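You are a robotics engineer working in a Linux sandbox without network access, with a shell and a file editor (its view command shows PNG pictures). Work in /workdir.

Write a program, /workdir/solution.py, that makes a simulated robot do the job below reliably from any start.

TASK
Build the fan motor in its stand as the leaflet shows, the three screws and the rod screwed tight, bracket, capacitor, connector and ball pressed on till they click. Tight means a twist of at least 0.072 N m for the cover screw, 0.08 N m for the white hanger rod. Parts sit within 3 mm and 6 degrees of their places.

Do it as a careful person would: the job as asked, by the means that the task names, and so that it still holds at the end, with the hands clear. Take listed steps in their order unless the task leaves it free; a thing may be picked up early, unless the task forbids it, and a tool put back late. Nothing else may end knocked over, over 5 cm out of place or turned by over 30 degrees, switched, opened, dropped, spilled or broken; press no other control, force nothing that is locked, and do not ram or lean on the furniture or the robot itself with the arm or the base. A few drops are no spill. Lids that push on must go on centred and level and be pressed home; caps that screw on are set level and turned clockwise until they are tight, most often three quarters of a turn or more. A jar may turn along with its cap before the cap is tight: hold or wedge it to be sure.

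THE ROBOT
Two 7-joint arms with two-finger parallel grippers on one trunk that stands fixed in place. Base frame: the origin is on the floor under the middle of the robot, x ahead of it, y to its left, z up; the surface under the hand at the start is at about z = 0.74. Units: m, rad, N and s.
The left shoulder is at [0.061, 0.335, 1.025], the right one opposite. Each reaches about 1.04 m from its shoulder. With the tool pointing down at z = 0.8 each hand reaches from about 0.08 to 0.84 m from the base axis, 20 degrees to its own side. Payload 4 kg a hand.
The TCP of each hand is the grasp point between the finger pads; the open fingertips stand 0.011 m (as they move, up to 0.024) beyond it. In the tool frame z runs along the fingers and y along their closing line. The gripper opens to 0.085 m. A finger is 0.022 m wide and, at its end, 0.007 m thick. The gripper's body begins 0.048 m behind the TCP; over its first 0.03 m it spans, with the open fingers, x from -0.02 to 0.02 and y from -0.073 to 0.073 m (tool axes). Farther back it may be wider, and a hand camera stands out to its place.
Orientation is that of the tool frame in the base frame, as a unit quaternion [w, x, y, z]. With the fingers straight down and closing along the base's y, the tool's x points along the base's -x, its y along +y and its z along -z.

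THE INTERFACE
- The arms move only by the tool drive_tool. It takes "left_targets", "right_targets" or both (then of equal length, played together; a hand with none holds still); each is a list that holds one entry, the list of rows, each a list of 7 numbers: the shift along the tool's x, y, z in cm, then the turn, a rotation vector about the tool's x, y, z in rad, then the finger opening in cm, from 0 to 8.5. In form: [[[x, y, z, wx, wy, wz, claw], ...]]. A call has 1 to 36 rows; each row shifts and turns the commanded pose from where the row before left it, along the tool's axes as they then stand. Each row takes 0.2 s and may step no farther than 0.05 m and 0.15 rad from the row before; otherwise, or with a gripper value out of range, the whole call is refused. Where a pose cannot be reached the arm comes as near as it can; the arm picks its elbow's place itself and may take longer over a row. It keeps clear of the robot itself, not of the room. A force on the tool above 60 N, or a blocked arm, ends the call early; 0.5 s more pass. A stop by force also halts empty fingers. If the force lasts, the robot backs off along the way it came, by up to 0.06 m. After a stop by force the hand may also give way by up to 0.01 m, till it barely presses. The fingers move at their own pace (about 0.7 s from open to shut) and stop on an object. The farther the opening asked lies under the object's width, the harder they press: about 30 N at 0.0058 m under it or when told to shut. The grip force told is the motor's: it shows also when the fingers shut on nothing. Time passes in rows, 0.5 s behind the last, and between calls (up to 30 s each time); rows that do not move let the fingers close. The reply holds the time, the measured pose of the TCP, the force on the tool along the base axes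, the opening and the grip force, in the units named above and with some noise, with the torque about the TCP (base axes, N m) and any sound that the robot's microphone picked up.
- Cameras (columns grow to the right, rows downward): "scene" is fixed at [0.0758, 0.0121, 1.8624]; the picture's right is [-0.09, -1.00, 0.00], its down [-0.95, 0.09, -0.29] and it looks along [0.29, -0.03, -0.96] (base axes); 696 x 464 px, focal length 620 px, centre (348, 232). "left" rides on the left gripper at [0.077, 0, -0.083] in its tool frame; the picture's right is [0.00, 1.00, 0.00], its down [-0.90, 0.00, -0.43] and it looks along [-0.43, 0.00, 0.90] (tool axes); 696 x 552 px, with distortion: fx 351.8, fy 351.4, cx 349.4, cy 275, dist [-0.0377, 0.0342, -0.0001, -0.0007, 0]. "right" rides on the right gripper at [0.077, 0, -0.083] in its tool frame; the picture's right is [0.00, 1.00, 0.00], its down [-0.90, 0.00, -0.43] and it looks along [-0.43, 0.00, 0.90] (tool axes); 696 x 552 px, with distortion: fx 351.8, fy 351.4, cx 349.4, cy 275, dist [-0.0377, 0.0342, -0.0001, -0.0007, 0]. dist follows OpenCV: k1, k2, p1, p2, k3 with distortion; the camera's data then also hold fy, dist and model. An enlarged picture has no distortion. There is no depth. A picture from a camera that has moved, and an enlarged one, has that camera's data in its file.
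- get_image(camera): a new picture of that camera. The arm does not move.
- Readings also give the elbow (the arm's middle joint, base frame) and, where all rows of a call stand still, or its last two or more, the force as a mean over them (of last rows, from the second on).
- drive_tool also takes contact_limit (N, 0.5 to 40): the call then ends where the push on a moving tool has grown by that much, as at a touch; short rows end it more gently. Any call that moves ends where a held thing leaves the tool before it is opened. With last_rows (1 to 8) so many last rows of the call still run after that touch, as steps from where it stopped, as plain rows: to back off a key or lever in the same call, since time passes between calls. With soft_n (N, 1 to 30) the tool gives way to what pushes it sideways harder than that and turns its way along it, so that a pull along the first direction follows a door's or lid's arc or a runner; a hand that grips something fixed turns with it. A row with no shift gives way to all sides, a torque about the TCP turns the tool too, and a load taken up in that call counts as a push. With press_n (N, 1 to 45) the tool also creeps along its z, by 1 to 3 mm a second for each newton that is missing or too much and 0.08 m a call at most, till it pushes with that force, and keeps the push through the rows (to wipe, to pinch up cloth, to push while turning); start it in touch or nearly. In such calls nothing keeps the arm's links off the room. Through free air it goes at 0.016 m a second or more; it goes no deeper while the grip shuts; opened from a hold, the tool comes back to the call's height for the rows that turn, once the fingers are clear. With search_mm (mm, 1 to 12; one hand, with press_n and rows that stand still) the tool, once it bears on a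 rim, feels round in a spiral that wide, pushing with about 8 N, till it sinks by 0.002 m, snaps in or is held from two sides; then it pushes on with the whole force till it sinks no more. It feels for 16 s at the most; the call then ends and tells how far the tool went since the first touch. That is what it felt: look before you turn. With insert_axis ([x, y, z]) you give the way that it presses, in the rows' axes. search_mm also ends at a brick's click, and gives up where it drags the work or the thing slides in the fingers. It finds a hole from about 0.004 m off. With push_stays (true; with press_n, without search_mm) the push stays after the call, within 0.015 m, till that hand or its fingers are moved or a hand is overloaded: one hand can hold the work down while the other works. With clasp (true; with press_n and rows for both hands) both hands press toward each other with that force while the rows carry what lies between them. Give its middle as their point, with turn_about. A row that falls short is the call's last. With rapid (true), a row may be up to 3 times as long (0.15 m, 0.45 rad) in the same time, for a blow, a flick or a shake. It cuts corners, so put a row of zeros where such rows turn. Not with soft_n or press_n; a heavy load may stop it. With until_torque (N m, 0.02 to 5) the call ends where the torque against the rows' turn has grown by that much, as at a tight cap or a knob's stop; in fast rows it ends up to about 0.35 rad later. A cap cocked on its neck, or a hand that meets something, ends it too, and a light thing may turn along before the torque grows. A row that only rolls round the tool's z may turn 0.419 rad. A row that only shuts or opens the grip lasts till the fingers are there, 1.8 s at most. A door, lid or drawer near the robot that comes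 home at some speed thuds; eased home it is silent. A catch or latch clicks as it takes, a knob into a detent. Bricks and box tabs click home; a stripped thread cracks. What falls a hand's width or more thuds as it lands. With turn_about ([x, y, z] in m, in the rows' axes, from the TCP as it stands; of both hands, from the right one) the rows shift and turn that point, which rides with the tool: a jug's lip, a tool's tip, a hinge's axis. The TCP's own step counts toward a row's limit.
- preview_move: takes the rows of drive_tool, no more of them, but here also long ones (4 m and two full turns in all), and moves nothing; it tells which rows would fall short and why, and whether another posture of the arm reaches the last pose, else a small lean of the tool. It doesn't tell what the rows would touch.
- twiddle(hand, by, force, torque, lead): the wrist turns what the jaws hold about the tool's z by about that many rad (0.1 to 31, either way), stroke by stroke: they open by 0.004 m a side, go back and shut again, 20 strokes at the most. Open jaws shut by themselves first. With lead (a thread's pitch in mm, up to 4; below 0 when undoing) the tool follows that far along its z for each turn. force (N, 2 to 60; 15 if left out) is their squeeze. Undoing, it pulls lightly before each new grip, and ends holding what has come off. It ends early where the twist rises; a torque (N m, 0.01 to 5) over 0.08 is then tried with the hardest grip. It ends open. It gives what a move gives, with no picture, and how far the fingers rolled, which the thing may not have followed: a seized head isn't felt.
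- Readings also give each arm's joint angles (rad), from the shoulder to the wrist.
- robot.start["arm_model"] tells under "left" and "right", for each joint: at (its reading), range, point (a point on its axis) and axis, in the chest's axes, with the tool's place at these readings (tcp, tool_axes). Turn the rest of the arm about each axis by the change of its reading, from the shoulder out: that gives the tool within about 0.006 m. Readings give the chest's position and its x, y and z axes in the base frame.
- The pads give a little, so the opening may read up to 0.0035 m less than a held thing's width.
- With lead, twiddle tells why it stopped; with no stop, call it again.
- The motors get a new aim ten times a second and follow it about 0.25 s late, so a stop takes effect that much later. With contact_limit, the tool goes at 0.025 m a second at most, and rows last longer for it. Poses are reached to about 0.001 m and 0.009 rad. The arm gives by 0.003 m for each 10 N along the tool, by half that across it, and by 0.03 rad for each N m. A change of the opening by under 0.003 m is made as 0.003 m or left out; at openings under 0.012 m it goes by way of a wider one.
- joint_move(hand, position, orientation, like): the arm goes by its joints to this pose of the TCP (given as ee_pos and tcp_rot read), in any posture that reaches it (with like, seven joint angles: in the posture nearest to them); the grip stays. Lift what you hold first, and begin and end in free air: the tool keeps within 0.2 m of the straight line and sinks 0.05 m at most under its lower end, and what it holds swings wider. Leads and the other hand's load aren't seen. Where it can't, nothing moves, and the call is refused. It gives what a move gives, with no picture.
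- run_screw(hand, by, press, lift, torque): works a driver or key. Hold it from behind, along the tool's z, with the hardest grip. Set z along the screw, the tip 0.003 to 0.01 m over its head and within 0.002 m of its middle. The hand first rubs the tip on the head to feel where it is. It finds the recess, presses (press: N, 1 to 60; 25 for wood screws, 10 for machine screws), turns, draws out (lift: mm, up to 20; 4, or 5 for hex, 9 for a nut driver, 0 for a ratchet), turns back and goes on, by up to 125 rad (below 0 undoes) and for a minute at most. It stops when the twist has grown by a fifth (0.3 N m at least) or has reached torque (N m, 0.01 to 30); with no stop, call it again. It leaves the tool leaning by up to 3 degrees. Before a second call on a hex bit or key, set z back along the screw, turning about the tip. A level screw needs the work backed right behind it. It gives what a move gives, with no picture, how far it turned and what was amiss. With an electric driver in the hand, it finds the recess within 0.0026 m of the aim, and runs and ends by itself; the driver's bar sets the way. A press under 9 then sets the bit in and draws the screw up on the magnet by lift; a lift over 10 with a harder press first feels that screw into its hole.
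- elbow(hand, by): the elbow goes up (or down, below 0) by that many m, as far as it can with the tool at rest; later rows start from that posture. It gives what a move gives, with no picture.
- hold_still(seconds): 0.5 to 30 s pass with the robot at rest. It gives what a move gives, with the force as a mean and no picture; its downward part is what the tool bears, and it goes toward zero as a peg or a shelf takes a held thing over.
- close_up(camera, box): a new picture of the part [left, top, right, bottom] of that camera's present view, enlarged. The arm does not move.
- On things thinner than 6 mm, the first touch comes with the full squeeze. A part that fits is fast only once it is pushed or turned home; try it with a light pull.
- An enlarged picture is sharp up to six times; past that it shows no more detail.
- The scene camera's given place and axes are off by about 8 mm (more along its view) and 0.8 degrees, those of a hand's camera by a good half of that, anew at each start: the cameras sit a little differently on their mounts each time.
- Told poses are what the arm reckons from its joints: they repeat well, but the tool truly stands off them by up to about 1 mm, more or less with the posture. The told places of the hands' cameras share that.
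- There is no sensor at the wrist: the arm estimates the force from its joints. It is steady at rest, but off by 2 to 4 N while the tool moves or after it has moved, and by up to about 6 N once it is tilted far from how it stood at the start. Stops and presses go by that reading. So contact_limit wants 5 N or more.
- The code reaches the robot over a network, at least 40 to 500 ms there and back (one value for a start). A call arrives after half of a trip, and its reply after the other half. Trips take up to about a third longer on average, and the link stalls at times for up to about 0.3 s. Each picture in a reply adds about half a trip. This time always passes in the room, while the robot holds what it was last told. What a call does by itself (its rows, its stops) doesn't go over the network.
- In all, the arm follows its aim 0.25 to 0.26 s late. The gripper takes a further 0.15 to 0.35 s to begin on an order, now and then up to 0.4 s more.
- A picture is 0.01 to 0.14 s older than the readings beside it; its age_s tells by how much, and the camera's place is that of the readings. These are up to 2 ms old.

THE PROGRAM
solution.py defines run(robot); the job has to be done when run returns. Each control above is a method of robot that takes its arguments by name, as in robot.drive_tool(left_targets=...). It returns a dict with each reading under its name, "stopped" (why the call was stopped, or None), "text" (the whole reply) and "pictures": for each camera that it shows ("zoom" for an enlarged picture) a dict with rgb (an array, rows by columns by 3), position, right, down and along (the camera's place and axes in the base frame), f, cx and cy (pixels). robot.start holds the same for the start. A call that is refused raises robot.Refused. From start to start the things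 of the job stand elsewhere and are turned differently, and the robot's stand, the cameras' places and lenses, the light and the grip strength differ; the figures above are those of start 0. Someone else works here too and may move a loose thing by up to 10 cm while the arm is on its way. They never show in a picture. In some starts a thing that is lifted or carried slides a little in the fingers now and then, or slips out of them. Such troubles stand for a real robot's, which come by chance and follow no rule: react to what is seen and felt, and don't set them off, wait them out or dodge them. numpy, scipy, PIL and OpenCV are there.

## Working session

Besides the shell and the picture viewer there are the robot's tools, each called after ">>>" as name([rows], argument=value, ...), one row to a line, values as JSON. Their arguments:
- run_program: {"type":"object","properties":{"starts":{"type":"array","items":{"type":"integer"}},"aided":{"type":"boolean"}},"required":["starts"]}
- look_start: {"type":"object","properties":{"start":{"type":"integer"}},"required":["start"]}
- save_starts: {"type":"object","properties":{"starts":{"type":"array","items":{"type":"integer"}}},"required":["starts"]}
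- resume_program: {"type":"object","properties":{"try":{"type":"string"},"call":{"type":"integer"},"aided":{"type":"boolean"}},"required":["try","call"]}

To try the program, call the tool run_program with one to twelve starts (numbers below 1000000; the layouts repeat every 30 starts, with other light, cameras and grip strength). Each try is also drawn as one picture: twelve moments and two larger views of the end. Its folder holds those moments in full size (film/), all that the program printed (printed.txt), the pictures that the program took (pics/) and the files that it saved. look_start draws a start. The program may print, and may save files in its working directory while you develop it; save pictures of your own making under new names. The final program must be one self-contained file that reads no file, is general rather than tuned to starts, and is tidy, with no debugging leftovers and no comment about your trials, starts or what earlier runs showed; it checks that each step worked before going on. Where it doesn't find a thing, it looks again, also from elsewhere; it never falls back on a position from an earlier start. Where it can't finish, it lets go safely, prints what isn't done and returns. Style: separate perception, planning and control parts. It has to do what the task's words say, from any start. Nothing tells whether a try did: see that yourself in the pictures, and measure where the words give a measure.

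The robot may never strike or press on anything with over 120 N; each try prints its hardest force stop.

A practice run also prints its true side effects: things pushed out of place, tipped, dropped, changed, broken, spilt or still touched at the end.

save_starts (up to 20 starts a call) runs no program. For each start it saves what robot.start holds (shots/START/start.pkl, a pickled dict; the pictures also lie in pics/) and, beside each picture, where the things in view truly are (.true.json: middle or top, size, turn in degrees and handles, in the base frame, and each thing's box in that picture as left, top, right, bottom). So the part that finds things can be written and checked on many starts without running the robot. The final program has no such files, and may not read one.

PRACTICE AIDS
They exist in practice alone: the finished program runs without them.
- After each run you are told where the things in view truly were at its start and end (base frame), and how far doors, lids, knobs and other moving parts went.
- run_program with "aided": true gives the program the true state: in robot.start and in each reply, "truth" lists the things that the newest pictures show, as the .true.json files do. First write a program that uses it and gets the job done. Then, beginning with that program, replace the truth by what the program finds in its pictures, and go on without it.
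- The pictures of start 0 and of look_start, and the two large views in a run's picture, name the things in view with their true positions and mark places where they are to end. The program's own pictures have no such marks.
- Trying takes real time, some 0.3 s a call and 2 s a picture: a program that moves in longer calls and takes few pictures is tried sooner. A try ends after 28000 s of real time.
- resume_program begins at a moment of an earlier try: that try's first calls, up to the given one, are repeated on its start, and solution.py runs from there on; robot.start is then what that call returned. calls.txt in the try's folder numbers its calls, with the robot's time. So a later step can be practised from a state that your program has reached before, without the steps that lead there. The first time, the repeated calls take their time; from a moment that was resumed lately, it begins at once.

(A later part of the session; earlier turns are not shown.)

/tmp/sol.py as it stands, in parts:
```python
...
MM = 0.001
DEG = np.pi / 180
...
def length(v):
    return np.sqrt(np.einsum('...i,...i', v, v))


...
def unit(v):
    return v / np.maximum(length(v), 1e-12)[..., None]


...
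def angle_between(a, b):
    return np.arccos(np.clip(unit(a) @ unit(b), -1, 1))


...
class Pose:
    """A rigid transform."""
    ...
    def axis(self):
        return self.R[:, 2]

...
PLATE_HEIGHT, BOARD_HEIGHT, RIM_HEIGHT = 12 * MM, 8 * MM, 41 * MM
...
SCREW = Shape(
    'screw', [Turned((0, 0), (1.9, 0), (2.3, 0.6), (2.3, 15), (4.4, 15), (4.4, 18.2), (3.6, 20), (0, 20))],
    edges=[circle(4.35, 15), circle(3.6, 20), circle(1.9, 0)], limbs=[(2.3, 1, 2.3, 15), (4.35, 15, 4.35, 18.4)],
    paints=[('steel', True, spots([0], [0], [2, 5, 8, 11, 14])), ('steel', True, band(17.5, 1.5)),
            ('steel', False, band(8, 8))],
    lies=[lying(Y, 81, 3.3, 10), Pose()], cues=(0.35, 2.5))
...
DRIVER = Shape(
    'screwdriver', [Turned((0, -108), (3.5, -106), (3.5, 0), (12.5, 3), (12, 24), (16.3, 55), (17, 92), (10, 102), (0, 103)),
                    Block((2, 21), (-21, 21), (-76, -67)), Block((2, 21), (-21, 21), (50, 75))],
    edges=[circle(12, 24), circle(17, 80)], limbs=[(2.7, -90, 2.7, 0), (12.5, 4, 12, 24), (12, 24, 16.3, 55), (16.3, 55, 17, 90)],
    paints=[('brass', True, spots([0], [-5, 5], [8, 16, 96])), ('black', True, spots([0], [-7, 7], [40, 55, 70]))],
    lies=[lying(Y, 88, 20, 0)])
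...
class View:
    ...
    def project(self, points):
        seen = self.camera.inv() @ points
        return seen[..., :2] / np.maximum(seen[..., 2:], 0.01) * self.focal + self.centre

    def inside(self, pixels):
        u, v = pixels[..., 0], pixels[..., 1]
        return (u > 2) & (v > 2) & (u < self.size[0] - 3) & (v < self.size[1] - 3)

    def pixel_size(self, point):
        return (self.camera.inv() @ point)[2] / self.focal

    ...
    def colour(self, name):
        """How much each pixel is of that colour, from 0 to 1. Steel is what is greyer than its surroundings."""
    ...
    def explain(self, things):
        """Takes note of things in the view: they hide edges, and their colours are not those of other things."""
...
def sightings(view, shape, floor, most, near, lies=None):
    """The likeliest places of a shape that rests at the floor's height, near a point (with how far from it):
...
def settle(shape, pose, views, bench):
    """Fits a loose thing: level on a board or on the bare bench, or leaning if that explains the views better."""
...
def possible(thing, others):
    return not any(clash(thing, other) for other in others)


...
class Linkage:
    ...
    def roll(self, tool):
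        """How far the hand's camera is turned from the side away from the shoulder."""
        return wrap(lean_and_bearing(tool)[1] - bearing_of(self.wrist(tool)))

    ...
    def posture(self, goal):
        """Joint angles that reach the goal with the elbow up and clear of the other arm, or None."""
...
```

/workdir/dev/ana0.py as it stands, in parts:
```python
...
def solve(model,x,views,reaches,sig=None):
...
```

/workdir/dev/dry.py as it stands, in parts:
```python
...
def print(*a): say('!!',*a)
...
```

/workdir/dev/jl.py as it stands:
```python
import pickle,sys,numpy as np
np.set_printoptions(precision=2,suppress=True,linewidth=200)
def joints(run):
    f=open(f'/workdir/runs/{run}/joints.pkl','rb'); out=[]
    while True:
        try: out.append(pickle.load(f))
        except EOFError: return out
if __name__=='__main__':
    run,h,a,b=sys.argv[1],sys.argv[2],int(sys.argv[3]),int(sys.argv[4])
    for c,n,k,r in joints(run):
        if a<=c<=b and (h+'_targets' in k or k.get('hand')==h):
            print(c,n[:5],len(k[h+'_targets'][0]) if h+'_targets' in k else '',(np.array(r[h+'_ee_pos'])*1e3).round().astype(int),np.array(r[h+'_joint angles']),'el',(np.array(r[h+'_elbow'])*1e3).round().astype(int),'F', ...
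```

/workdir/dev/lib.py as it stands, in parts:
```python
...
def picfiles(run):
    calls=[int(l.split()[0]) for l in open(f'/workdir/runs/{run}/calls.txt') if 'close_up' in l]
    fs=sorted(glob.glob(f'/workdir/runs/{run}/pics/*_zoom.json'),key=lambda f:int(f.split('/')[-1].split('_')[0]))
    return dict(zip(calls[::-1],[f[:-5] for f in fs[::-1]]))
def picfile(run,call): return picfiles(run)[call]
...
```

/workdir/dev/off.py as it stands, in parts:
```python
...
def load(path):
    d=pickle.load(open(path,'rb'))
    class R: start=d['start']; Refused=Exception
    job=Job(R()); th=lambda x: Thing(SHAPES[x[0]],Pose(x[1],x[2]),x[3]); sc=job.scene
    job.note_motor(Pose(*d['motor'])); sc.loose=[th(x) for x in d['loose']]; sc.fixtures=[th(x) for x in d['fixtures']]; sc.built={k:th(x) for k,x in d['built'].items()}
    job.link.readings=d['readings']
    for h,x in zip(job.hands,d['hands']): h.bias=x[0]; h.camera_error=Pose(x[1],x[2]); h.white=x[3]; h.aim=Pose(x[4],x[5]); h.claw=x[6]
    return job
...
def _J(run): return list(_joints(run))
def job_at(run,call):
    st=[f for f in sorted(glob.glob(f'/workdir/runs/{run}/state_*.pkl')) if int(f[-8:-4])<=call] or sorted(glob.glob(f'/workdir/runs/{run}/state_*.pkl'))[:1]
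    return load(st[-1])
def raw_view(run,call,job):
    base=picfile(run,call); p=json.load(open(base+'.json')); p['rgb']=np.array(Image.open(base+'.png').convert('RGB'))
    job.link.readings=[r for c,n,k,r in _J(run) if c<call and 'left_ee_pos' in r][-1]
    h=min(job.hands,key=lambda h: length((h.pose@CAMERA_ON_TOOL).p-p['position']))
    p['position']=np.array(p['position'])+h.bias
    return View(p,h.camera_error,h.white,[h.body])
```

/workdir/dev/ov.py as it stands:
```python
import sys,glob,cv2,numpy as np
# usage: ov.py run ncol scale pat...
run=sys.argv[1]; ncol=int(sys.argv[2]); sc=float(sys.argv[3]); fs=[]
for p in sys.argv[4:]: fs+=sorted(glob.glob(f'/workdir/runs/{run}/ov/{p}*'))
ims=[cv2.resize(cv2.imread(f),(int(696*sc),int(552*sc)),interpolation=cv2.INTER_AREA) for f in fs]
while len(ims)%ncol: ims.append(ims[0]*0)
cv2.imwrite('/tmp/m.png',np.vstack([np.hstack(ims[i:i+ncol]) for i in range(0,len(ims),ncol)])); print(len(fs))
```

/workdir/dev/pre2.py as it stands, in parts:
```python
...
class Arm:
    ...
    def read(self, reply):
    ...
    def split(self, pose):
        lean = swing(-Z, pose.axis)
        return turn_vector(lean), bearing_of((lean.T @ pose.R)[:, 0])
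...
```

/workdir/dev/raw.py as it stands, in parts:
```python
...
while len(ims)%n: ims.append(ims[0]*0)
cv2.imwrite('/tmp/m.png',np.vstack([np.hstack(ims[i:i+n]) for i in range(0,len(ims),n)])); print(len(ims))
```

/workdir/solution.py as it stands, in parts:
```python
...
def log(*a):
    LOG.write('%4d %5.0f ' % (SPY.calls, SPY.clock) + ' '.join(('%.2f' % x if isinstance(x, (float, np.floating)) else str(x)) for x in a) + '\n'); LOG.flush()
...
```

```bash
cd /workdir && cat > /tmp/wr.py <<'E'
exec(open('/workdir/dev/off.py').read())
rows=[]
for run in sorted(glob.glob('/workdir/runs/03[267]_*')):
    run=run.split('/')[-1]; job=job_at(run,0); L=[l.split(None,2) for l in open(f'runs/{run}/log.txt') if l[:4].strip().isdigit() and ('=====' in l or ' grasp ' in l)]
    for h in job.hands:
        ep=None
        for c,n,k,r in _J(run)+[(0,0,0,None)]:
            if r is not None and not (h.name+'_targets' in k or k.get('hand')==h.name): continue
            q=np.array(r[h.name+'_joint angles']) if r else np.array([0,0,0,0,0,1.,0]); m=q[5]*np.cos(q[4])
            if m<0.3 and c>10:
                if ep is None or m<ep[0]: ep=(m,c,q,r)
            elif ep:
                m,c,q,r=ep; ep=None
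                pose=Pose(r[h.name+'_ee_pos'],Rotation.from_quat(np.roll(r[h.name+'_tcp_rot'],-1)).as_matrix()); h.arm.neighbour=np.zeros((0,3)); p=h.arm.posture(pose)
                what=[l[2].strip()[:22] for l in L if int(l[0])<=c][-1:] 
                rows.append((m,run[4:],h.name[0],c,q[4:].round(1),'plan',p is not None and p[4:].round(1),'tilt',round(angle_between(pose.axis,-Z)/DEG),what))
for r in sorted(rows,key=lambda r:r[0]): print('%.2f'%r[0],*r[1:])
print(len(rows))
E
python3 /tmp/wr.py | head -70
```

```text
-1.42 start62 r 826 [-2.3  2.1  3.1] plan [ 0.  -0.5  2. ] tilt 42 ['grasp right right in f']
-0.89 start41 r 702 [-0.3 -0.9  0.3] plan [-0.2 -0.9  0. ] tilt 56 ['grasp right right in f']
-0.88 start71 r 716 [-0.3 -0.9  0.2] plan [-0.2 -0.9  0. ] tilt 55 ['grasp right right in f']
-0.84 start50 r 724 [-3.   0.9  2.3] plan [-0.2 -0.9  0. ] tilt 55 ['grasp right right in f']
-0.56 start46 r 709 [-0.5 -0.6 -0.1] plan False tilt 55 ['grasp right right in f']
-0.52 start42 r 675 [ 0.  -0.5 -2.7] plan [-2.7  0.6 -0. ] tilt 35 ['grasp right right in f']
-0.37 start52 r 762 [2.2 0.6 0.7] plan [2.6 0.4 0.2] tilt 35 ['grasp right right in f']
-0.32 start58 l 593 [-0.7 -0.4 -0.4] plan [-2.5  0.4  1.2] tilt 41 ['grasp pass right in fo']
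-0.28 start36 l 914 [ 0.  -0.3  0.5] plan [-2.3  0.4  2.8] tilt 30 ['grasp work left in foo']
-0.24 start46 l 400 [ 0.7 -0.3 -1.7] plan [-2.2  0.4  1.1] tilt 41 ['grasp pass right in fo']
-0.16 start37 r 854 [-1.7  0.9 -0.5] plan [-1.7  0.9 -0.4] tilt 60 ['grasp work right in fo']
-0.15 start46 l 538 [ 0.  -0.2 -0. ] plan [ 0.  -0.2 -0. ] tilt 96 ['grasp pass left in foo']
-0.13 start58 r 909 [-1.7  0.8 -0.2] plan [-1.8  1.  -0.2] tilt 60 ['grasp work right in fo']
-0.13 start52 r 737 [-1.8  0.5  3. ] plan [-1.8  0.7  2.8] tilt 45 ['grasp right right in f']
-0.13 start39 r 990 [-1.7  0.7 -0.2] plan [-1.8  1.  -0.2] tilt 60 ['grasp work right in fo']
-0.10 start55 r 857 [-1.7  1.  -0.4] plan [-1.7  1.  -0.4] tilt 60 ['grasp work right in fo']
-0.07 start66 r 672 [1.7 0.5 0.2] plan [1.7 0.6 0.2] tilt 35 ['grasp right right in f']
-0.06 start46 r 843 [-1.6  0.9 -0.4] plan [-1.7  1.  -0.4] tilt 60 ['grasp work right in fo']
-0.06 start66 r 476 [ 1.4 -0.4 -0.6] plan [-1.7  0.5  2.5] tilt 41 ['grasp pass right in fo']
-0.06 start48 l 157 [ 0.1 -0.1 -0.1] plan [ 0.  -0.1 -0. ] tilt 29 ['grasp work left in foo']
-0.05 start48 r 853 [-1.6  1.  -0.6] plan [-1.6  0.9 -0.6] tilt 60 ['grasp work right in fo']
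-0.05 start68 r 854 [-1.6  0.8 -0.2] plan [-1.7  1.  -0.2] tilt 60 ['grasp work right in fo']
-0.05 start36 r 832 [ 2.7  0.1 -0.8] plan [1.7 0.6 0.2] tilt 35 ['grasp right right in f']
-0.05 start36 r 372 [ 1.5 -0.4 -0.7] plan [-1.7  0.5  2.5] tilt 41 ['grasp pass right in fo']
-0.03 start46 l 524 [ 1.5 -0.3 -0.5] plan [-1.7  0.6  2.6] tilt 40 ['grasp pass left in foo']
-0.03 start53 r 388 [-1.6  0.4  2.4] plan [-1.7  0.5  2.4] tilt 40 ['grasp pass right in fo']
-0.02 start36 r 497 [ 1.5 -0.3 -0.7] plan [-1.7  0.5  2.4] tilt 40 ['grasp pass right in fo']
-0.01 start66 r 381 [ 0.1 -0.   0.8] plan [-1.7  0.5  2.4] tilt 41 ['grasp pass right in fo']
-0.01 start62 r 805 [-1.2 -0.   2. ] plan [-1.7  0.4  2.3] tilt 38 ['grasp right right in f']
-0.01 start53 r 543 [-1.4 -0.  -0.8] plan [-1.7  0.5 -0.7] tilt 40 ['grasp pass right in fo']
0.00 start53 l 1135 [-1.6  1.1 -0.4] plan [-1.5  1.  -0.4] tilt 60 ['grasp work left in foo']
0.01 start34 r 757 [1.6 0.8 0.2] plan [1.5 0.6 0.2] tilt 35 ['grasp right right in f']
0.01 start41 l 212 [-0.5  0.   0.6] plan [-1.3  0.1  1.4] tilt 11 ['grasp work left in foo']
0.02 start71 l 210 [-0.5  0.   0.6] plan [-1.3  0.1  1.3] tilt 11 ['grasp work left in foo']
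0.02 start84 r 823 [-1.5  1.  -0.7] plan [-1.5  1.  -0.8] tilt 60 ['grasp work right in fo']
0.03 start62 r 1011 [-1.5  1.1 -0.7] plan [-1.5  1.  -0.7] tilt 60 ['grasp work right in fo']
0.03 start66 l 796 [-1.5  1.  -0.3] plan [-1.5  1.  -0.3] tilt 60 ['grasp work right in fo']
0.03 start36 r 864 [ 1.6 -1.5 -3.1] plan [ 1.1  0.8 -1.9] tilt 44 ['grasp right right in f']
0.04 start37 l 687 [ 1.5  0.4 -2.5] plan [ 1.6  0.7 -2.5] tilt 45 ['grasp right left in fo']
0.04 start52 l 542 [-0.7  0.1 -0.4] plan [-1.5  0.3  0.2] tilt 41 ['grasp pass right in fo']
0.04 start39 l 633 [-1.5  0.5  0.8] plan [-1.5  0.6  0.8] tilt 40 ['grasp pass right in fo']
0.05 start42 r 498 [-1.5  0.6 -1. ] plan [-1.4  0.5 -1. ] tilt 40 ['grasp pass right in fo']
0.05 start62 l 184 [0.1 0.1 0.4] plan [-0.9  0.1  1.5] tilt 12 ['grasp work left in foo']
0.05 start39 l 493 [-1.4  0.4  0.8] plan [-1.5  0.6  0.8] tilt 41 ['grasp pass right in fo']
0.06 start49 r 881 [-1.5  1.1 -0.7] plan [-1.4  1.  -0.7] tilt 60 ['grasp work right in fo']
0.06 start54 r 814 [-1.5  1.  -0.7] plan [-1.5  1.  -0.7] tilt 60 ['grasp work right in fo']
0.06 start41 l 418 [-0.4  0.1 -0.7] plan [-1.4  0.3  0.2] tilt 40 ['grasp pass right in fo']
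0.06 start34 r 874 [-1.5  0.8 -0.2] plan [-1.6  1.  -0.2] tilt 60 ['grasp work right in fo']
0.07 start60 r 792 [-1.5  1.2 -0.3] plan [-1.5  1.1 -0.3] tilt 60 ['grasp work right in fo']
0.07 start46 r 533 [-1.4  0.5  1.3] plan [-1.5  0.7  1.3] tilt 42 ['grasp pass left in foo']
0.07 start43 r 767 [-1.5  1.2 -0.6] plan [-1.4  1.1 -0.7] tilt 60 ['grasp work right in fo']
0.08 start61 r 916 [-1.5  1.  -0.7] plan [-1.5  1.  -0.7] tilt 60 ['grasp work right in fo']
0.09 start56 l 521 [-1.4  0.4  0.8] plan [-1.5  0.6  0.9] tilt 41 ['grasp pass right in fo']
0.09 start68 l 406 [-1.4  0.5  2.2] plan [-1.4  0.6  2.2] tilt 41 ['grasp pass left in foo']
0.09 start45 r 903 [-1.5  0.9 -0.7] plan [-1.5  1.  -0.7] tilt 60 ['grasp work right in fo']
0.10 start62 r 469 [1.2 0.3 1.4] plan [1.3 0.3 1.4] tilt 41 ['grasp pass right in fo']
0.10 start56 r 518 [-1.5  0.8 -0.4] plan [-1.4  0.7 -0.4] tilt 40 ['grasp pass right in fo']
0.10 start61 r 996 [ 0.1  0.1 -0. ] plan [-0.2  0.1  0.2] tilt 20 ['grasp work right in fo']
0.10 start52 r 808 [1.4 0.8 0.7] plan [1.3 0.6 0.8] tilt 35 ['grasp right right in f']
0.10 start58 l 446 [-1.4  0.5  2.3] plan [-1.4  0.6  2.3] tilt 41 ['grasp pass left in foo']
0.10 start56 l 661 [-1.1  0.2  0.7] plan [-1.4  0.7  0.9] tilt 40 ['grasp pass right in fo']
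0.10 start42 r 385 [-1.3  0.5  2.1] plan [-1.4  0.5  2.1] tilt 40 ['grasp pass right in fo']
0.10 start55 l 509 [-1.4  0.8  0.7] plan [-1.3  0.6  0.6] tilt 39 ['grasp pass right in fo']
0.11 start36 r 1208 [ 1.6 -1.9 -3.1] plan [-0.   0.6 -1.1] tilt 0 ['grasp work right in fo']
0.11 start37 l 211 [-0.6  0.1  1.2] plan [-1.   0.2  1.7] tilt 11 ['grasp work left in foo']
0.11 start68 l 524 [-1.3  0.4  2.1] plan [-1.4  0.5  2.2] tilt 40 ['grasp pass left in foo']
0.11 start56 r 659 [-1.4  0.5  2.7] plan [-1.4  0.7  2.7] tilt 40 ['grasp pass right in fo']
0.11 start59 r 508 [-1.3  0.4  2. ] plan [-1.4  0.5  2.1] tilt 41 ['grasp pass right in fo']
0.11 start66 r 679 [ 1.4  0.7 -2.7] plan [ 1.5  0.9 -2.7] tilt 55 ['grasp right right in f']
0.12 start50 r 508 [-1.3  0.4  2. ] plan [-1.4  0.5  2.1] tilt 40 ['grasp pass right in fo']Traceback (most recent call last):
  File "/tmp/wr.py", line 17, in <module>
    for r in sorted(rows,key=lambda r:r[0]): print('%.2f'%r[0],*r[1:])
                                             ~~~~~^^^^^^^^^^^^^^^^^^^^
BrokenPipeError: [Errno 32] Broken pipe
```

```bash
cd /workdir && n=$(grep "===== screw 1" runs/037_start56/log.txt | head -1 | awk '{print $1}'); W=170 dev/lg 037_start56 $n 700 "sank|elbow|regard|remeas|hover|seat|likeness|nipped|wound" | head -70; python3 -c "
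import pickle,glob
d=pickle.load(open(sorted(glob.glob('runs/037_start56/state_*.pkl'))[0],'rb')); print(d['start']['arm_model']['right']['range'])"
```

```text
 307 540 inspect upper cover miss (-0.6 -0.5 0.0) [0.91, 0.89] free (0.3 -0.1 0.8) tilt 0.3 [0.91, 0.9] yaw 0.0 truth d(-9.2 -1.2 0.7) t0 y-90.0
 307 540 ===== screw 1 cpu 60 02:59
 315 555 examined right screw q 0.68 (288.0 -69.3 758.4) yaw 0.0 moved (0.5 0.5 0) truth d(0.0 -1.3 0.4) t0 y-90.0
 315 555 grasp work right in footing (0 0 36.5) lean 0 tilt 0 roll -4 open 22.80
 319 560 hover (0.1 0.0 0) edge 0.60
 320 562 sank right left -0.10 at (287.9 -69.3 784.8)
 322 565 picked opening 8.90 in hand (-0.3 0.0 37.0) grip 39.00
 331 583 regard screw shift (0.6 0.3 0.0) turn 0.0 edges [0.6, 0.44] spot (0.9 0.3 -0.2) (1.0 0.0 0) q 0.51 eye 154 truth d(0.2 -0.8 0.1) t2 y-150.0
 331 583 remeasured upper cover (-0.3 0.2 0) tilt 0.1 yaw -0.1 edges [0.37]
 334 588 sank right left 11.90 at (495.7 156.2 817.6)
 334 588 over seat 3.90
 341 598 sank right left 11.90 at (496.1 155.9 824.4)
 342 599 gauged 3.90
 347 609 sank right left -0.30 at (495.5 162.2 818.4)
 349 616 !! elbow ['elbow']
 351 625 !! elbow ['elbow']
 353 635 !! elbow ['elbow']
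 355 644 !! elbow ['elbow']
 357 654 !! elbow ['elbow']
 359 663 !! elbow ['elbow']
 361 673 !! elbow ['elbow']
 363 683 !! elbow ['elbow']
 365 693 !! elbow ['elbow']
 367 703 !! elbow ['elbow']
 369 713 !! elbow ['elbow']
 371 723 !! elbow ['elbow']
 373 732 !! elbow ['elbow']
 374 733 wound 6.31 first 90 last -90 
 381 744 sank right left 1.00 at (499.8 158.4 816.2)
 384 749 nipped True 
 388 754 likeness 0.99
 394 764 sank right left 7.30 at (495.3 155.5 819.8)
 395 765 gauged -0.70
 395 765 ===== screw 2 cpu 62 03:04
 401 773 examined right screw q 0.50 (267.1 -198.8 751.7) tilt 81.0 yaw -149.2 moved (-0.9 0.9 0) truth d(0.1 -0.8 0.7) t81 y91.0
 401 773 grasp pass left in footing (-13.0 0.0 24.6) lean 0 tilt 0 roll -82 open 19.00
 404 783 MISSED aim left (253.0 -162.7 1060.0) (-1.8 -1.3 2.9) [ 1. 0.6 -0.4 1.1 0.2 1.5 -0.1]
 410 790 examined left screw q 0.70 (266.6 -199.1 751.7) tilt 81.0 yaw -148.9 moved (-0.6 -0.3 0) truth d(-0.4 -1.1 0.7) t81 y91.0
 410 790 grasp pass left in footing (-13.0 0.0 24.6) lean 0 tilt 0 roll -81 open 19.00
 413 796 !! elbow ['elbow']
 415 797 hover (-0.6 0.3 0) edge 0.49
 416 800 sank left left 1.80 at (278.2 -193.1 771.8)
 418 803 !! drive_tool ['stopped in row 4 (left hand): the held thing left the tool; the commanded pose is now the measured one']
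 418 803 PRINT screw 2: the left hand was stopped: stopped in row 4 (left hand): the held thing left the tool; the commanded pose is now the measured one 
 424 819 swung left (330.7 666.3 1059.5) [-0.9 0.3 0. 1.5 -0. 1.4 0. ]
 430 825 recognised 1 of 1 screw 0.67 266,-201;
 436 832 examined right screw q 0.64 (266.8 -201.5 751.7) tilt 81.0 yaw -149.8 moved (0.3 -0.5 0.0) truth d(-0.2 -1.5 0.7) t81 y90.0
 436 832 grasp pass left in footing (-13.0 0.0 24.6) lean 0 tilt 0 roll 98 open 19.00
 440 847 !! elbow ['elbow']
 445 852 examined left screw q 0.57 (265.8 -201.9 751.7) tilt 81.0 yaw -149.8 moved (-1.0 -0.3 0) truth d(-1.2 -1.9 0.7) t81 y90.0
 445 852 grasp pass left in footing (-13.0 0.0 24.6) lean 0 tilt 0 roll 98 open 19.00
 449 857 hover (0.4 -0.3 0) edge 0.31
 450 860 sank left left 2.10 at (277.2 -195.7 772.1)
 452 863 !! drive_tool ['stopped in row 4 (left hand): the held thing left the tool; the commanded pose is now the measured one']
 452 863 PRINT screw 2: the left hand was stopped: stopped in row 4 (left hand): the held thing left the tool; the commanded pose is now the measured one 
 457 875 !! elbow ['elbow']
 458 878 swung left (329.8 666.0 1059.7) [-0.9 0.3 0.1 1.5 -0. 1.4 0. ]
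 464 884 recognised 1 of 1 screw 0.67 275,-211;
 470 891 examined right screw q 0.69 (276.5 -210.8 751.7) tilt 81.0 yaw -117.2 moved (0.6 0.6 0) truth d(0.5 -0.8 0.7) t81 y-176.0
 470 891 grasp shift left in footing (0.0 0.0 24.7) lean 0 tilt 0 roll -49 open 22.80
 474 904 !! elbow ['elbow']
 480 910 examined left screw q 0.69 (275.7 -211.2 751.7) tilt 81.0 yaw -117.0 moved (-0.8 -0.4 0.0) truth d(-0.3 -1.2 0.7) t81 y-176.0
 480 910 grasp shift left in footing (0 0.0 24.7) lean 0 tilt 0 roll -49 open 22.80
 484 915 hover (-0.3 0.2 0) edge 0.59
 485 918 sank left left 1.50 at (276.1 -211.0 771.6)
 487 921 picked opening 8.90 in hand (-10.1 0.0 23.0) grip 38.90
 490 926 MISSED aim left (443.1 -194.1 803.1) (1.0 -1.4 2.5) [ 1. 1. 0.2 1. -0.2 1.2 -0.1]
 493 931 sank left left 10.90 at (442.8 -193.2 772.0)
 495 934 laid down (442.6 -193.0 750.6) tilt 81.1 yaw -45.1
 497 941 MISSED aim left (330.0 666.1 1060.0) (-0.9 -0.4 3.4) [-0.2 0.4 1. 1.5 -0.3 1.4 0.3]
[[-3.05433, 3.05433], [-2.19911, 2.19911], [-3.05433, 3.05433], [0.03491, 2.53073], [-3.05433, 3.05433], [-2.04204, 2.04204], [-3.05433, 3.05433]]
```

```bash
cd /workdir && W=170 dev/lg 037_start56 498 745 "elbow" | grep -v "elbow\|remeas" | head -60; python3 dev/ov.py 037_start56 4 0.5 0748 0768 >/dev/null 2>&1; ls runs/037_start56/ov | grep survey | cut -c1-4 | uniq | head -8 | tr '\n' ' '
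```

```text
 499 946 swung left (329.7 666.6 1060.3) [-0.9 0.3 0. 1.5 -0. 1.4 0. ]
 505 953 examined right screw q 0.69 (441.5 -193.1 751.7) tilt 81.0 yaw -45.2 moved (-1.1 -0.1 1.1) truth d(0.5 -1.1 0.7) t81 y-105.0
 505 953 grasp pass right in footing (-13.0 0.0 24.6) lean 0 tilt 0 roll 113 open 19.00
 512 966 hover (-1.6 -1.0 0.0) edge 0.25
 513 968 sank right left 2.00 at (432.5 -183.6 772.0)
 515 972 picked opening 3.60 in hand (-3.1 0.0 22.9) grip 35.00
 524 993 spotted (-1.0 -0.9 -0.3) [ 0.5 1.5 -1.3] [0.84, 0.71] truth d(-0.5 -1.2 -1.1) t40 y90.0
 532 1008 passed; in hand (-0.4 0.0 36.5) opening 8.90
 534 1011 !! drive_tool ['heard: thud', 'stopped in row 12 (left hand): the held thing left the tool; the commanded pose is now the measured one']
 534 1011 PRINT screw 2: the left hand was stopped: stopped in row 12 (left hand): the held thing left the tool; the commanded pose is now the measured one 
 542 1028 spotted (1.9 0.6 10.8) [ 0.5 -1. 6.4] [0.46, 0.5] truth d(16.3 106.9 24.4) t81 y126.0
 542 1028 spotted (-0.1 0.3 -7.7) [ 1.9 4.2 -2.4] [0.44, 0.39] truth d(24.1 101.5 25.2) t81 y126.0
 542 1028 spotted (-6.9 -0.1 8.8) [0.1 0.2 1.2] [0.28, 0.45] truth d(0.2 -9.2 -21.5) t0 y-40.0
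 542 1028 spotted (-8.7 -1.1 6.3) [ 4.7 -0.7 2.8] [0.44, 0.18] truth d(4.1 8.1 -14.2) t0 y-40.0
 542 1028 spotted (-8.7 -3.0 10.7) [ 4.6 -0.3 0.9] [0.5, 0.25] truth d(-2.8 -0.2 10.2) t0 y-40.0
 542 1028 spotted (0.2 5.3 9.5) [ 0.5 -0. 0. ] [0.25, 0.19] truth d(23.8 108.2 29.9) t81 y126.0
 542 1028 spotted (-1.8 7.7 -4.0) [ 0.1 -0.1 -0. ] [0.44, 0.03] truth d(21.0 111.4 7.4) t81 y126.0
 542 1028 spotted (-8.6 -1.7 -5.5) [0.5 0.1 0.3] [0.23, 0.48] truth d(-2.4 -5.8 -6.9) t0 y-40.0
 545 1039 swung left (330.3 665.8 1059.8) [-0.9 0.3 0. 1.5 -0. 1.4 0. ]
 551 1048 recognised 0 of 1 
 571 1075 recognised 0 of 1 
 616 1138 recognised 0 of 1 
 624 1152 examined right screw q 0.43 (307.4 -176.4 751.7) tilt 81.0 yaw -112.4 moved (-0.3 -1.3 0.0) truth d(0.4 -2.4 0.7) t81 y127.0
 624 1152 grasp shift right in footing (1.0 -3.9 24.7) lean 0 tilt 0 roll -40 open 34.80
 629 1158 hover (0.0 0.2 0) edge 0.33
 630 1162 sank right left 0.70 at (303.5 -175.6 770.8)
 632 1164 picked opening 20.80 in hand (6.6 -9.5 22.9) grip 38.60
 637 1172 sank right left 11.00 at (394.2 -254.9 772.1)
 639 1175 laid down (398.1 -253.8 750.8) tilt 81.2 yaw -89.9
 645 1180 examined right screw q 0.68 (398.0 -254.9 751.7) tilt 81.0 yaw -90.6 moved (-0.1 -1.1 0.9) truth d(0.0 -1.9 0.7) t81 y149.0
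 645 1180 grasp pass right in footing (-13.0 0.0 24.6) lean 0 tilt 0 roll -105 open 19.00
 649 1187 hover (0.2 0.7 0) edge 0.56
 650 1190 sank right left 2.00 at (398.7 -241.8 772.0)
 652 1193 picked opening 4.00 in hand (3.2 0.0 22.9) grip 34.90
 664 1217 spotted (-0.7 -1.7 -1.0) [ 0.7 1.5 -1.3] [0.86, 0.77] truth d(-0.4 -0.5 -0.4) t40 y-52.0
 672 1232 passed; in hand (-0.2 0.0 36.3) opening 8.90
 681 1250 regard screw shift (-0.2 -0.9 0.0) turn 0 edges [0.47, 0.42] spot (0.1 -0.6 -1.3) (0.5 0.6 0.0) q 0.57 eye 170 truth d(-0.6 -1.1 -1.0) t2 y51.0
 684 1255 sank left left 11.10 at (379.8 225.3 816.1)
 684 1255 over seat 3.10
 691 1267 sank left left 11.60 at (379.7 224.6 824.1)
 692 1267 gauged 3.60
 697 1274 sank left left 0.10 at (373.5 221.5 818.8)
 721 1374 wound 5.94 first 389 last 209 
 727 1384 sank left left 0.70 at (374.9 226.5 815.9)
 730 1389 nipped True 
 733 1392 likeness 0.98
 738 1402 sank left left 7.20 at (378.4 224.9 819.7)
 739 1402 gauged -0.80
 739 1402 ===== screw 3 cpu 88 03:13
 742 1411 swung left (330.0 665.7 1059.8) [-0.9 0.3 0. 1.5 -0. 1.4 0. ]
0228 0430 0464 0551 0571 0616 0748 0768 
```

```bash
cd /workdir && cat > /tmp/o.py <<'E'
exec(open('/workdir/dev/off.py').read())
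run='037_start56'; job=job_at(run,560); P=np.array([.356,-.02,.7515]); ims=[]
print([(t.shape.name,(t.middle*1e3).round()) for t in job.scene.things if length(t.middle-P)<0.12])
for c in sorted(picfiles(run)):
    if 540<c<640:
        v=raw_view(run,c,job); u=v.project(P)
        if v.inside(u) and len(ims)<8:
            v.explain(job.scene.things)
            s=200/(0.04/v.pixel_size(P)); M=np.array([[s,0,200-s*u[0]],[0,s,200-s*u[1]]])
            im=cv2.warpAffine(np.uint8(v.rgb[:,:,::-1]),M,(400,400)); cv2.putText(im,'%d %.2fmm'%(c,v.pixel_size(P)*1e3),(4,20),0,0.6,(0,255,255),2)
            m=cv2.warpAffine(np.uint8(255*np.dstack([v.colour('steel'),v.colour('steel'),0.3*(1-v.unexplained)+v.colour('steel')])),M,(400,400))
            ims.append(np.vstack([im,m]))
            S=sightings(v,SCREW,job.scene.bench+BOARD_HEIGHT,3,(P,0.02),SCREW.lies[:1])
            print(c,[((t.middle*1e3).round(),round(t.quality,2),possible(t,job.scene.things)) for t in [settle(SCREW,p,[v],job.scene.bench) for p in S]])
cv2.imwrite('/tmp/m.png',np.hstack(ims[:4]))
E
python3 /tmp/o.py
```

```text
[('bracket', array([413., -19., 755.])), ('screwdriver', array([ 346., -101.,  768.])), ('screw strip', array([289., -34., 752.]))]
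548 [(array([357., -17., 752.]), np.float64(0.22), True), (array([355., -20., 752.]), np.float64(0.22), True), (array([361., -20., 752.]), np.float64(0.17), False)]
554 [(array([356., -20., 752.]), np.float64(0.47), False), (array([355., -22., 752.]), np.float64(0.17), False), (array([364., -18., 752.]), np.float64(0.13), True)]
556 [(array([356., -22., 752.]), np.float64(0.25), False), (array([344., -13., 752.]), np.float64(0.12), False), (array([359., -14., 752.]), np.float64(0.09), True)]
576 [(array([360., -19., 752.]), np.float64(0.19), True), (array([356.,  -9., 752.]), np.float64(0.09), True), (array([355., -23., 752.]), np.float64(0.11), False)]
578 [(array([357., -17., 752.]), np.float64(0.29), True), (array([356., -24., 752.]), np.float64(0.2), False), (array([366., -11., 752.]), np.float64(0.1), True)]
586 [(array([357., -19., 752.]), np.float64(0.24), True), (array([361., -12., 752.]), np.float64(0.11), True), (array([357., -10., 752.]), np.float64(0.14), True)]
```

View /tmp/m.png

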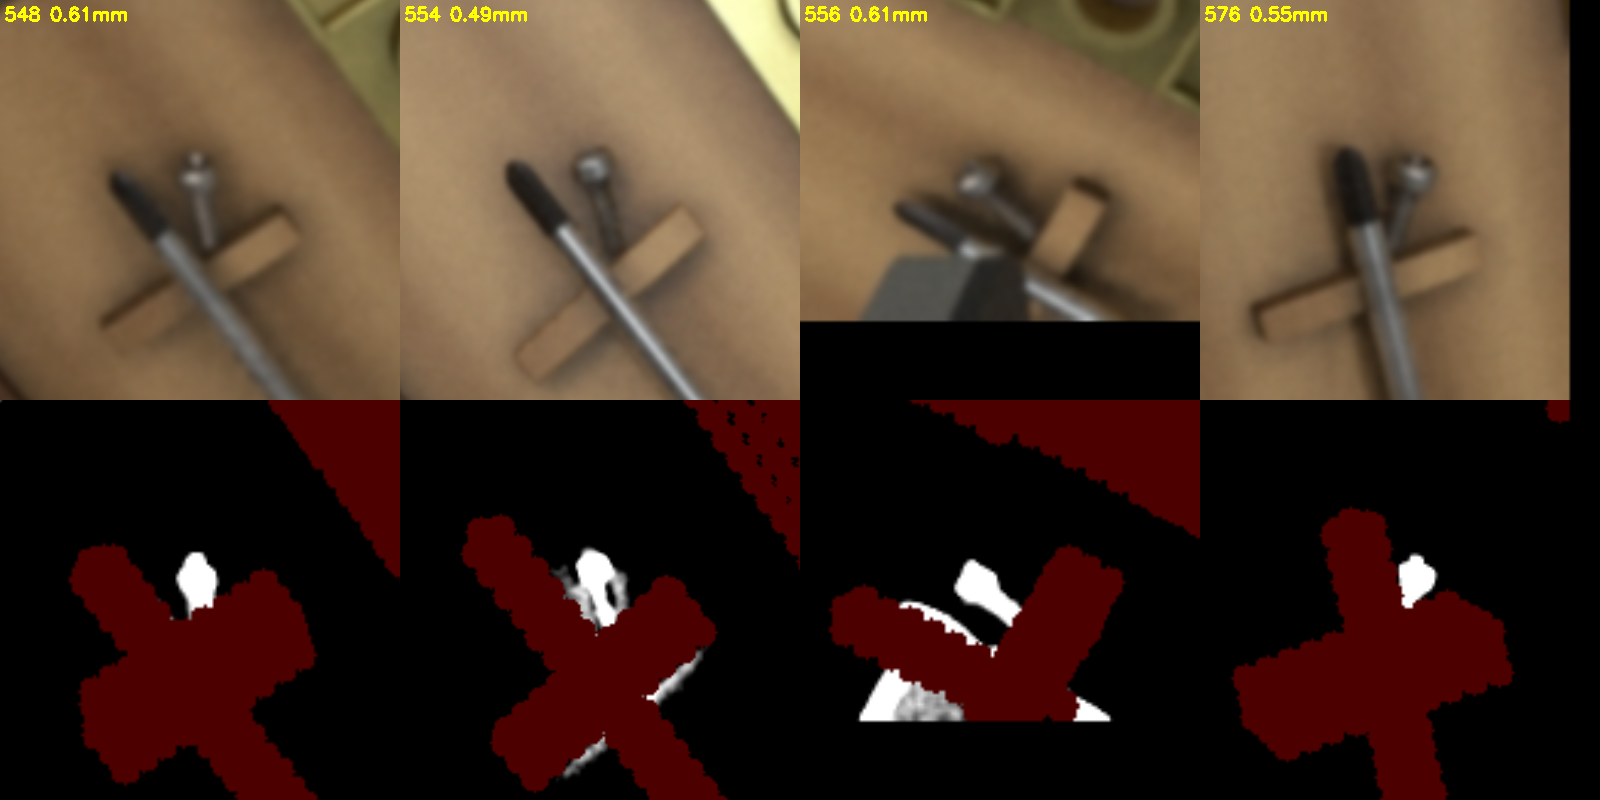

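```bash
cd /workdir && cat > /tmp/o.py <<'E'
exec(open('/workdir/dev/off.py').read())
# driver estimate against the motor in all runs
for run in sorted(glob.glob('/workdir/runs/03[67]_*')):
    run=run.split('/')[-1]; job=job_at(run,0); d=[t for t in job.scene.fixtures if t.shape is DRIVER][0]
    print(run,((d.pose.p-job.scene.motor.p)*1e3).round(1),d.pose.axis.round(3),round(d.quality,2))
# best close views of front and rear rest
cands=[]
for run in ('037_start56','036_start35','037_start62','037_start71','037_start59','037_start57'):
    job=job_at(run,0); m=job.scene.motor.p
    for c in sorted(picfiles(run)):
        if c<64: continue
        p=json.load(open(picfile(run,c)+'.json')); R=np.array([p['right'],p['down'],p['along']])
        for k,P in enumerate((m+[-.072,-.19,-.025],m+[-.072,-.325,-.025])):
            s=R@(P-p['position']); u=s[:2]/s[2]*p['f']+[p['cx'],p['cy']]; r=0.025*p['f']/s[2]
            if r<u[0]<696-r and r<u[1]<552-r and s[2]<0.26: cands.append((k,s[2],run,c,P,m))
ims=[]
for k in (0,1):
    C=sorted([c for c in cands if c[0]==k],key=lambda c:c[1])[:40:5][:4]; row=[]
    for _,dist,run,c,P,m in C:
        job=job_at(run,0); v=raw_view(run,c,job); u=v.project(P); d=[t for t in job.scene.fixtures if t.shape is DRIVER][0]
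        s=200/(0.04/v.pixel_size(P)); M=np.array([[s,0,200-s*u[0]],[0,s,200-s*u[1]]])
        im=cv2.warpAffine(np.uint8(v.rgb[:,:,::-1]),M,(400,400)); cv2.putText(im,'%s %d'%(run,c),(4,20),0,0.6,(0,255,255),2)
        row.append(im); print(k,run,c,dist)
    ims.append(np.hstack(row+[row[0]*0]*(4-len(row))))
cv2.imwrite('/tmp/m.png',np.vstack(ims))
E
python3 /tmp/o.py
```

```text
036_start35 [ -71.7 -259.3  -13. ] [-0.01 -1.    0.04] 0.65
036_start41 [ -70.9 -259.6  -13. ] [-0.02 -1.    0.04] 0.64
036_start42 [ -71.5 -259.7  -13. ] [-0.01 -1.    0.04] 0.65
036_start43 [ -71.3 -259.5  -13. ] [-0.02 -1.    0.04] 0.63
036_start45 [ -71.1 -259.6  -13. ] [-0.01 -1.    0.04] 0.61
036_start46 [ -71.9 -259.2  -13. ] [-0.01 -1.    0.04] 0.62
036_start48 [ -71.8 -259.3  -13. ] [-0.01 -1.    0.04] 0.62
036_start50 [ -71.4 -259.6  -13. ] [-0.02 -1.    0.04] 0.66
036_start51 [ -71.6 -259.3  -13. ] [-0.01 -1.    0.04] 0.5
036_start53 [ -71.4 -259.3  -13. ] [-0.02 -1.    0.04] 0.65
036_start54 [ -71.7 -259.4  -13. ] [-0.01 -1.    0.04] 0.66
036_start55 [ -72.1 -259.4  -13. ] [-0.01 -1.    0.04] 0.65
037_start56 [ -72.1 -259.4  -13. ] [-0.01 -1.    0.04] 0.65
037_start57 [ -71.2 -259.7  -13. ] [-0.02 -1.    0.04] 0.64
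037_start58 [ -71.7 -259.5  -13. ] [-0.01 -1.    0.04] 0.64
037_start59 [ -71.  -259.4  -13. ] [-0.02 -1.    0.04] 0.64
037_start60 [ -71.4 -259.5  -13. ] [-0.02 -1.    0.04] 0.64
037_start61 [ -71.5 -259.5  -13. ] [-0.01 -1.    0.04] 0.66
037_start62 [ -71.4 -259.6  -13. ] [-0.01 -1.    0.04] 0.63
037_start65 [ -71.2 -260.7  -13. ] [-0.02 -1.    0.04] 0.58
037_start66 [ -71.5 -259.2  -13. ] [-0.02 -1.    0.04] 0.64
037_start68 [ -71.8 -259.2  -13. ] [-0.01 -1.    0.04] 0.65
037_start71 [ -71.9 -259.6  -13. ] [-0.02 -1.    0.04] 0.64
037_start84 [ -71.3 -259.5  -13. ] [-0.01 -1.    0.04] 0.65
0 037_start57 284 0.18064321926296645
0 036_start35 1096 0.19385623120349502
0 037_start56 1264 0.19977042135296466
0 037_start56 662 0.2188932280719073
1 037_start56 621 0.1599242172763927
1 037_start59 486 0.16481849596081738
1 037_start56 985 0.17172205193375525
1 036_start35 612 0.200508072888592
```

View /tmp/m.png

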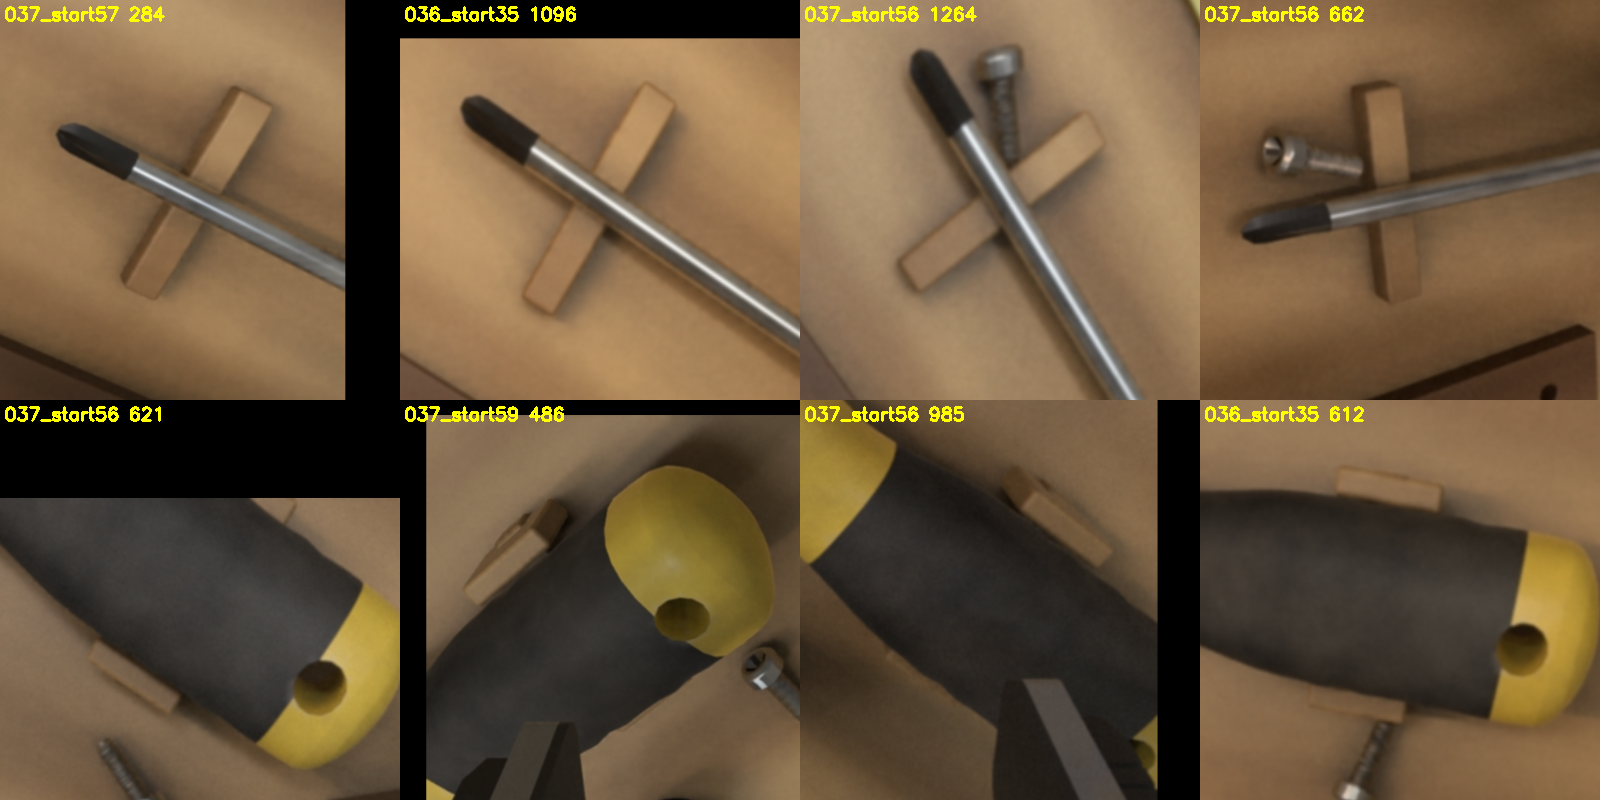

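```bash
cd /workdir && cat > /tmp/o.py <<'E'
exec(open('/workdir/dev/off.py').read())
def ray(run,c,k,px):
    job=job_at(run,0); m=job.scene.motor.p; P=(m+[-.072,-.19,-.025],m+[-.072,-.325,-.025])[k]
    v=raw_view(run,c,job); u=v.project(P); s=200/(0.04/v.pixel_size(P)); pix=(np.array(px)-200)/s+u
    d=unit(v.camera.R@np.r_[(pix-v.centre)/v.focal,1]); o=m+[-.0715,-.2594,-.033]
    return v.camera.p-o,d
def tri(rays):
    A=sum(np.eye(3)-np.outer(d,d) for o,d in rays); b=sum((np.eye(3)-np.outer(d,d))@o for o,d in rays); p=np.linalg.solve(A,b)
    return (p*1e3).round(1),[round(length(np.cross(p-o,d))*1e3,1) for o,d in rays]
F=[('037_start57',284,[(240,87),(272,108),(158,299),(130,283)]),('036_start35',1096,[(246,84),(275,102),(155,315),(125,297)]),('037_start56',1264,[(288,112),(303,143),(115,293),(100,262)]),('037_start56',662,[(166,84),(198,83),(220,294),(190,303)])]
for i in range(4): print(tri([ray(r,c,0,p[i]) for r,c,p in F]))
at=lambda r,z:((r[0]+r[1]*(z*MM-r[0][2])/r[1][2])*1e3).round(1)
for z in (4,8,12):
    print(z,[at(ray('036_start35',612,1,p),z) for p in ((140,66),(243,85),(110,308),(205,323))],[at(ray('037_start56',621,1,p),z) for p in ((90,260),(170,312))],[at(ray('037_start56',985,1,p),z) for p in ((218,66),(312,148))],[at(ray('037_start59',486,1,p),z) for p in ((66,188),(140,115))])
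# rectified side-ish views
ims=[]
for run,c in (('037_start59',486),('037_start56',985),('037_start56',662),('037_start57',284)):
    job=job_at(run,0); v=raw_view(run,c,job); d=[t for t in job.scene.fixtures if t.shape is DRIVER][0]; print(run,c,((v.camera.p-d.pose.p)*1e3).round())
E
python3 /tmp/o.py
```

```text
(array([21.8, 72. ,  3.1]), [np.float64(0.7), np.float64(0.8), np.float64(0.8), np.float64(0.7)])
(array([21.3, 65.6,  5. ]), [np.float64(0.7), np.float64(0.6), np.float64(0.4), np.float64(0.5)])
(array([-23.2,  65.1,   5. ]), [np.float64(0.4), np.float64(0.3), np.float64(0.2), np.float64(0.3)])
(array([-22.9,  72.3,   5.1]), [np.float64(0.4), np.float64(0.4), np.float64(0.4), np.float64(0.4)])
4 [array([ 20.8, -50. ,   4. ]), array([ 21. , -70.3,   4. ]), array([-24.4, -50.6,   4. ]), array([-24., -71.,   4.])] [array([-21.8, -52.4,   4. ]), array([-21.5, -72.4,   4. ])] [array([ 21.5, -51. ,   4. ]), array([ 20.4, -77.6,   4. ])] [array([ 18.1, -44.9,   4. ]), array([ 19.3, -68. ,   4. ])]
8 [array([ 20.5, -50.2,   8. ]), array([ 20.7, -70.2,   8. ]), array([-23.9, -50.7,   8. ]), array([-23.5, -70.8,   8. ])] [array([-21.6, -52.5,   8. ]), array([-21.3, -72. ,   8. ])] [array([ 21.8, -49.4,   8. ]), array([ 20.8, -75.3,   8. ])] [array([ 18.6, -47.3,   8. ]), array([ 19.7, -69.8,   8. ])]
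12 [array([ 20.2, -50.4,  12. ]), array([ 20.4, -70. ,  12. ]), array([-23.4, -50.9,  12. ]), array([-23.1, -70.6,  12. ])] [array([-21.3, -52.6,  12. ]), array([-21.1, -71.6,  12. ])] [array([ 22.1, -47.8,  12. ]), array([ 21.1, -73. ,  12. ])] [array([ 19.1, -49.7,  12. ]), array([ 20.2, -71.7,  12. ])]
037_start59 486 [  38. -143.  149.]
037_start56 985 [ 34.  11. 139.]
037_start56 662 [ 74. 172. 183.]
037_start57 284 [ 22. 137. 160.]
```

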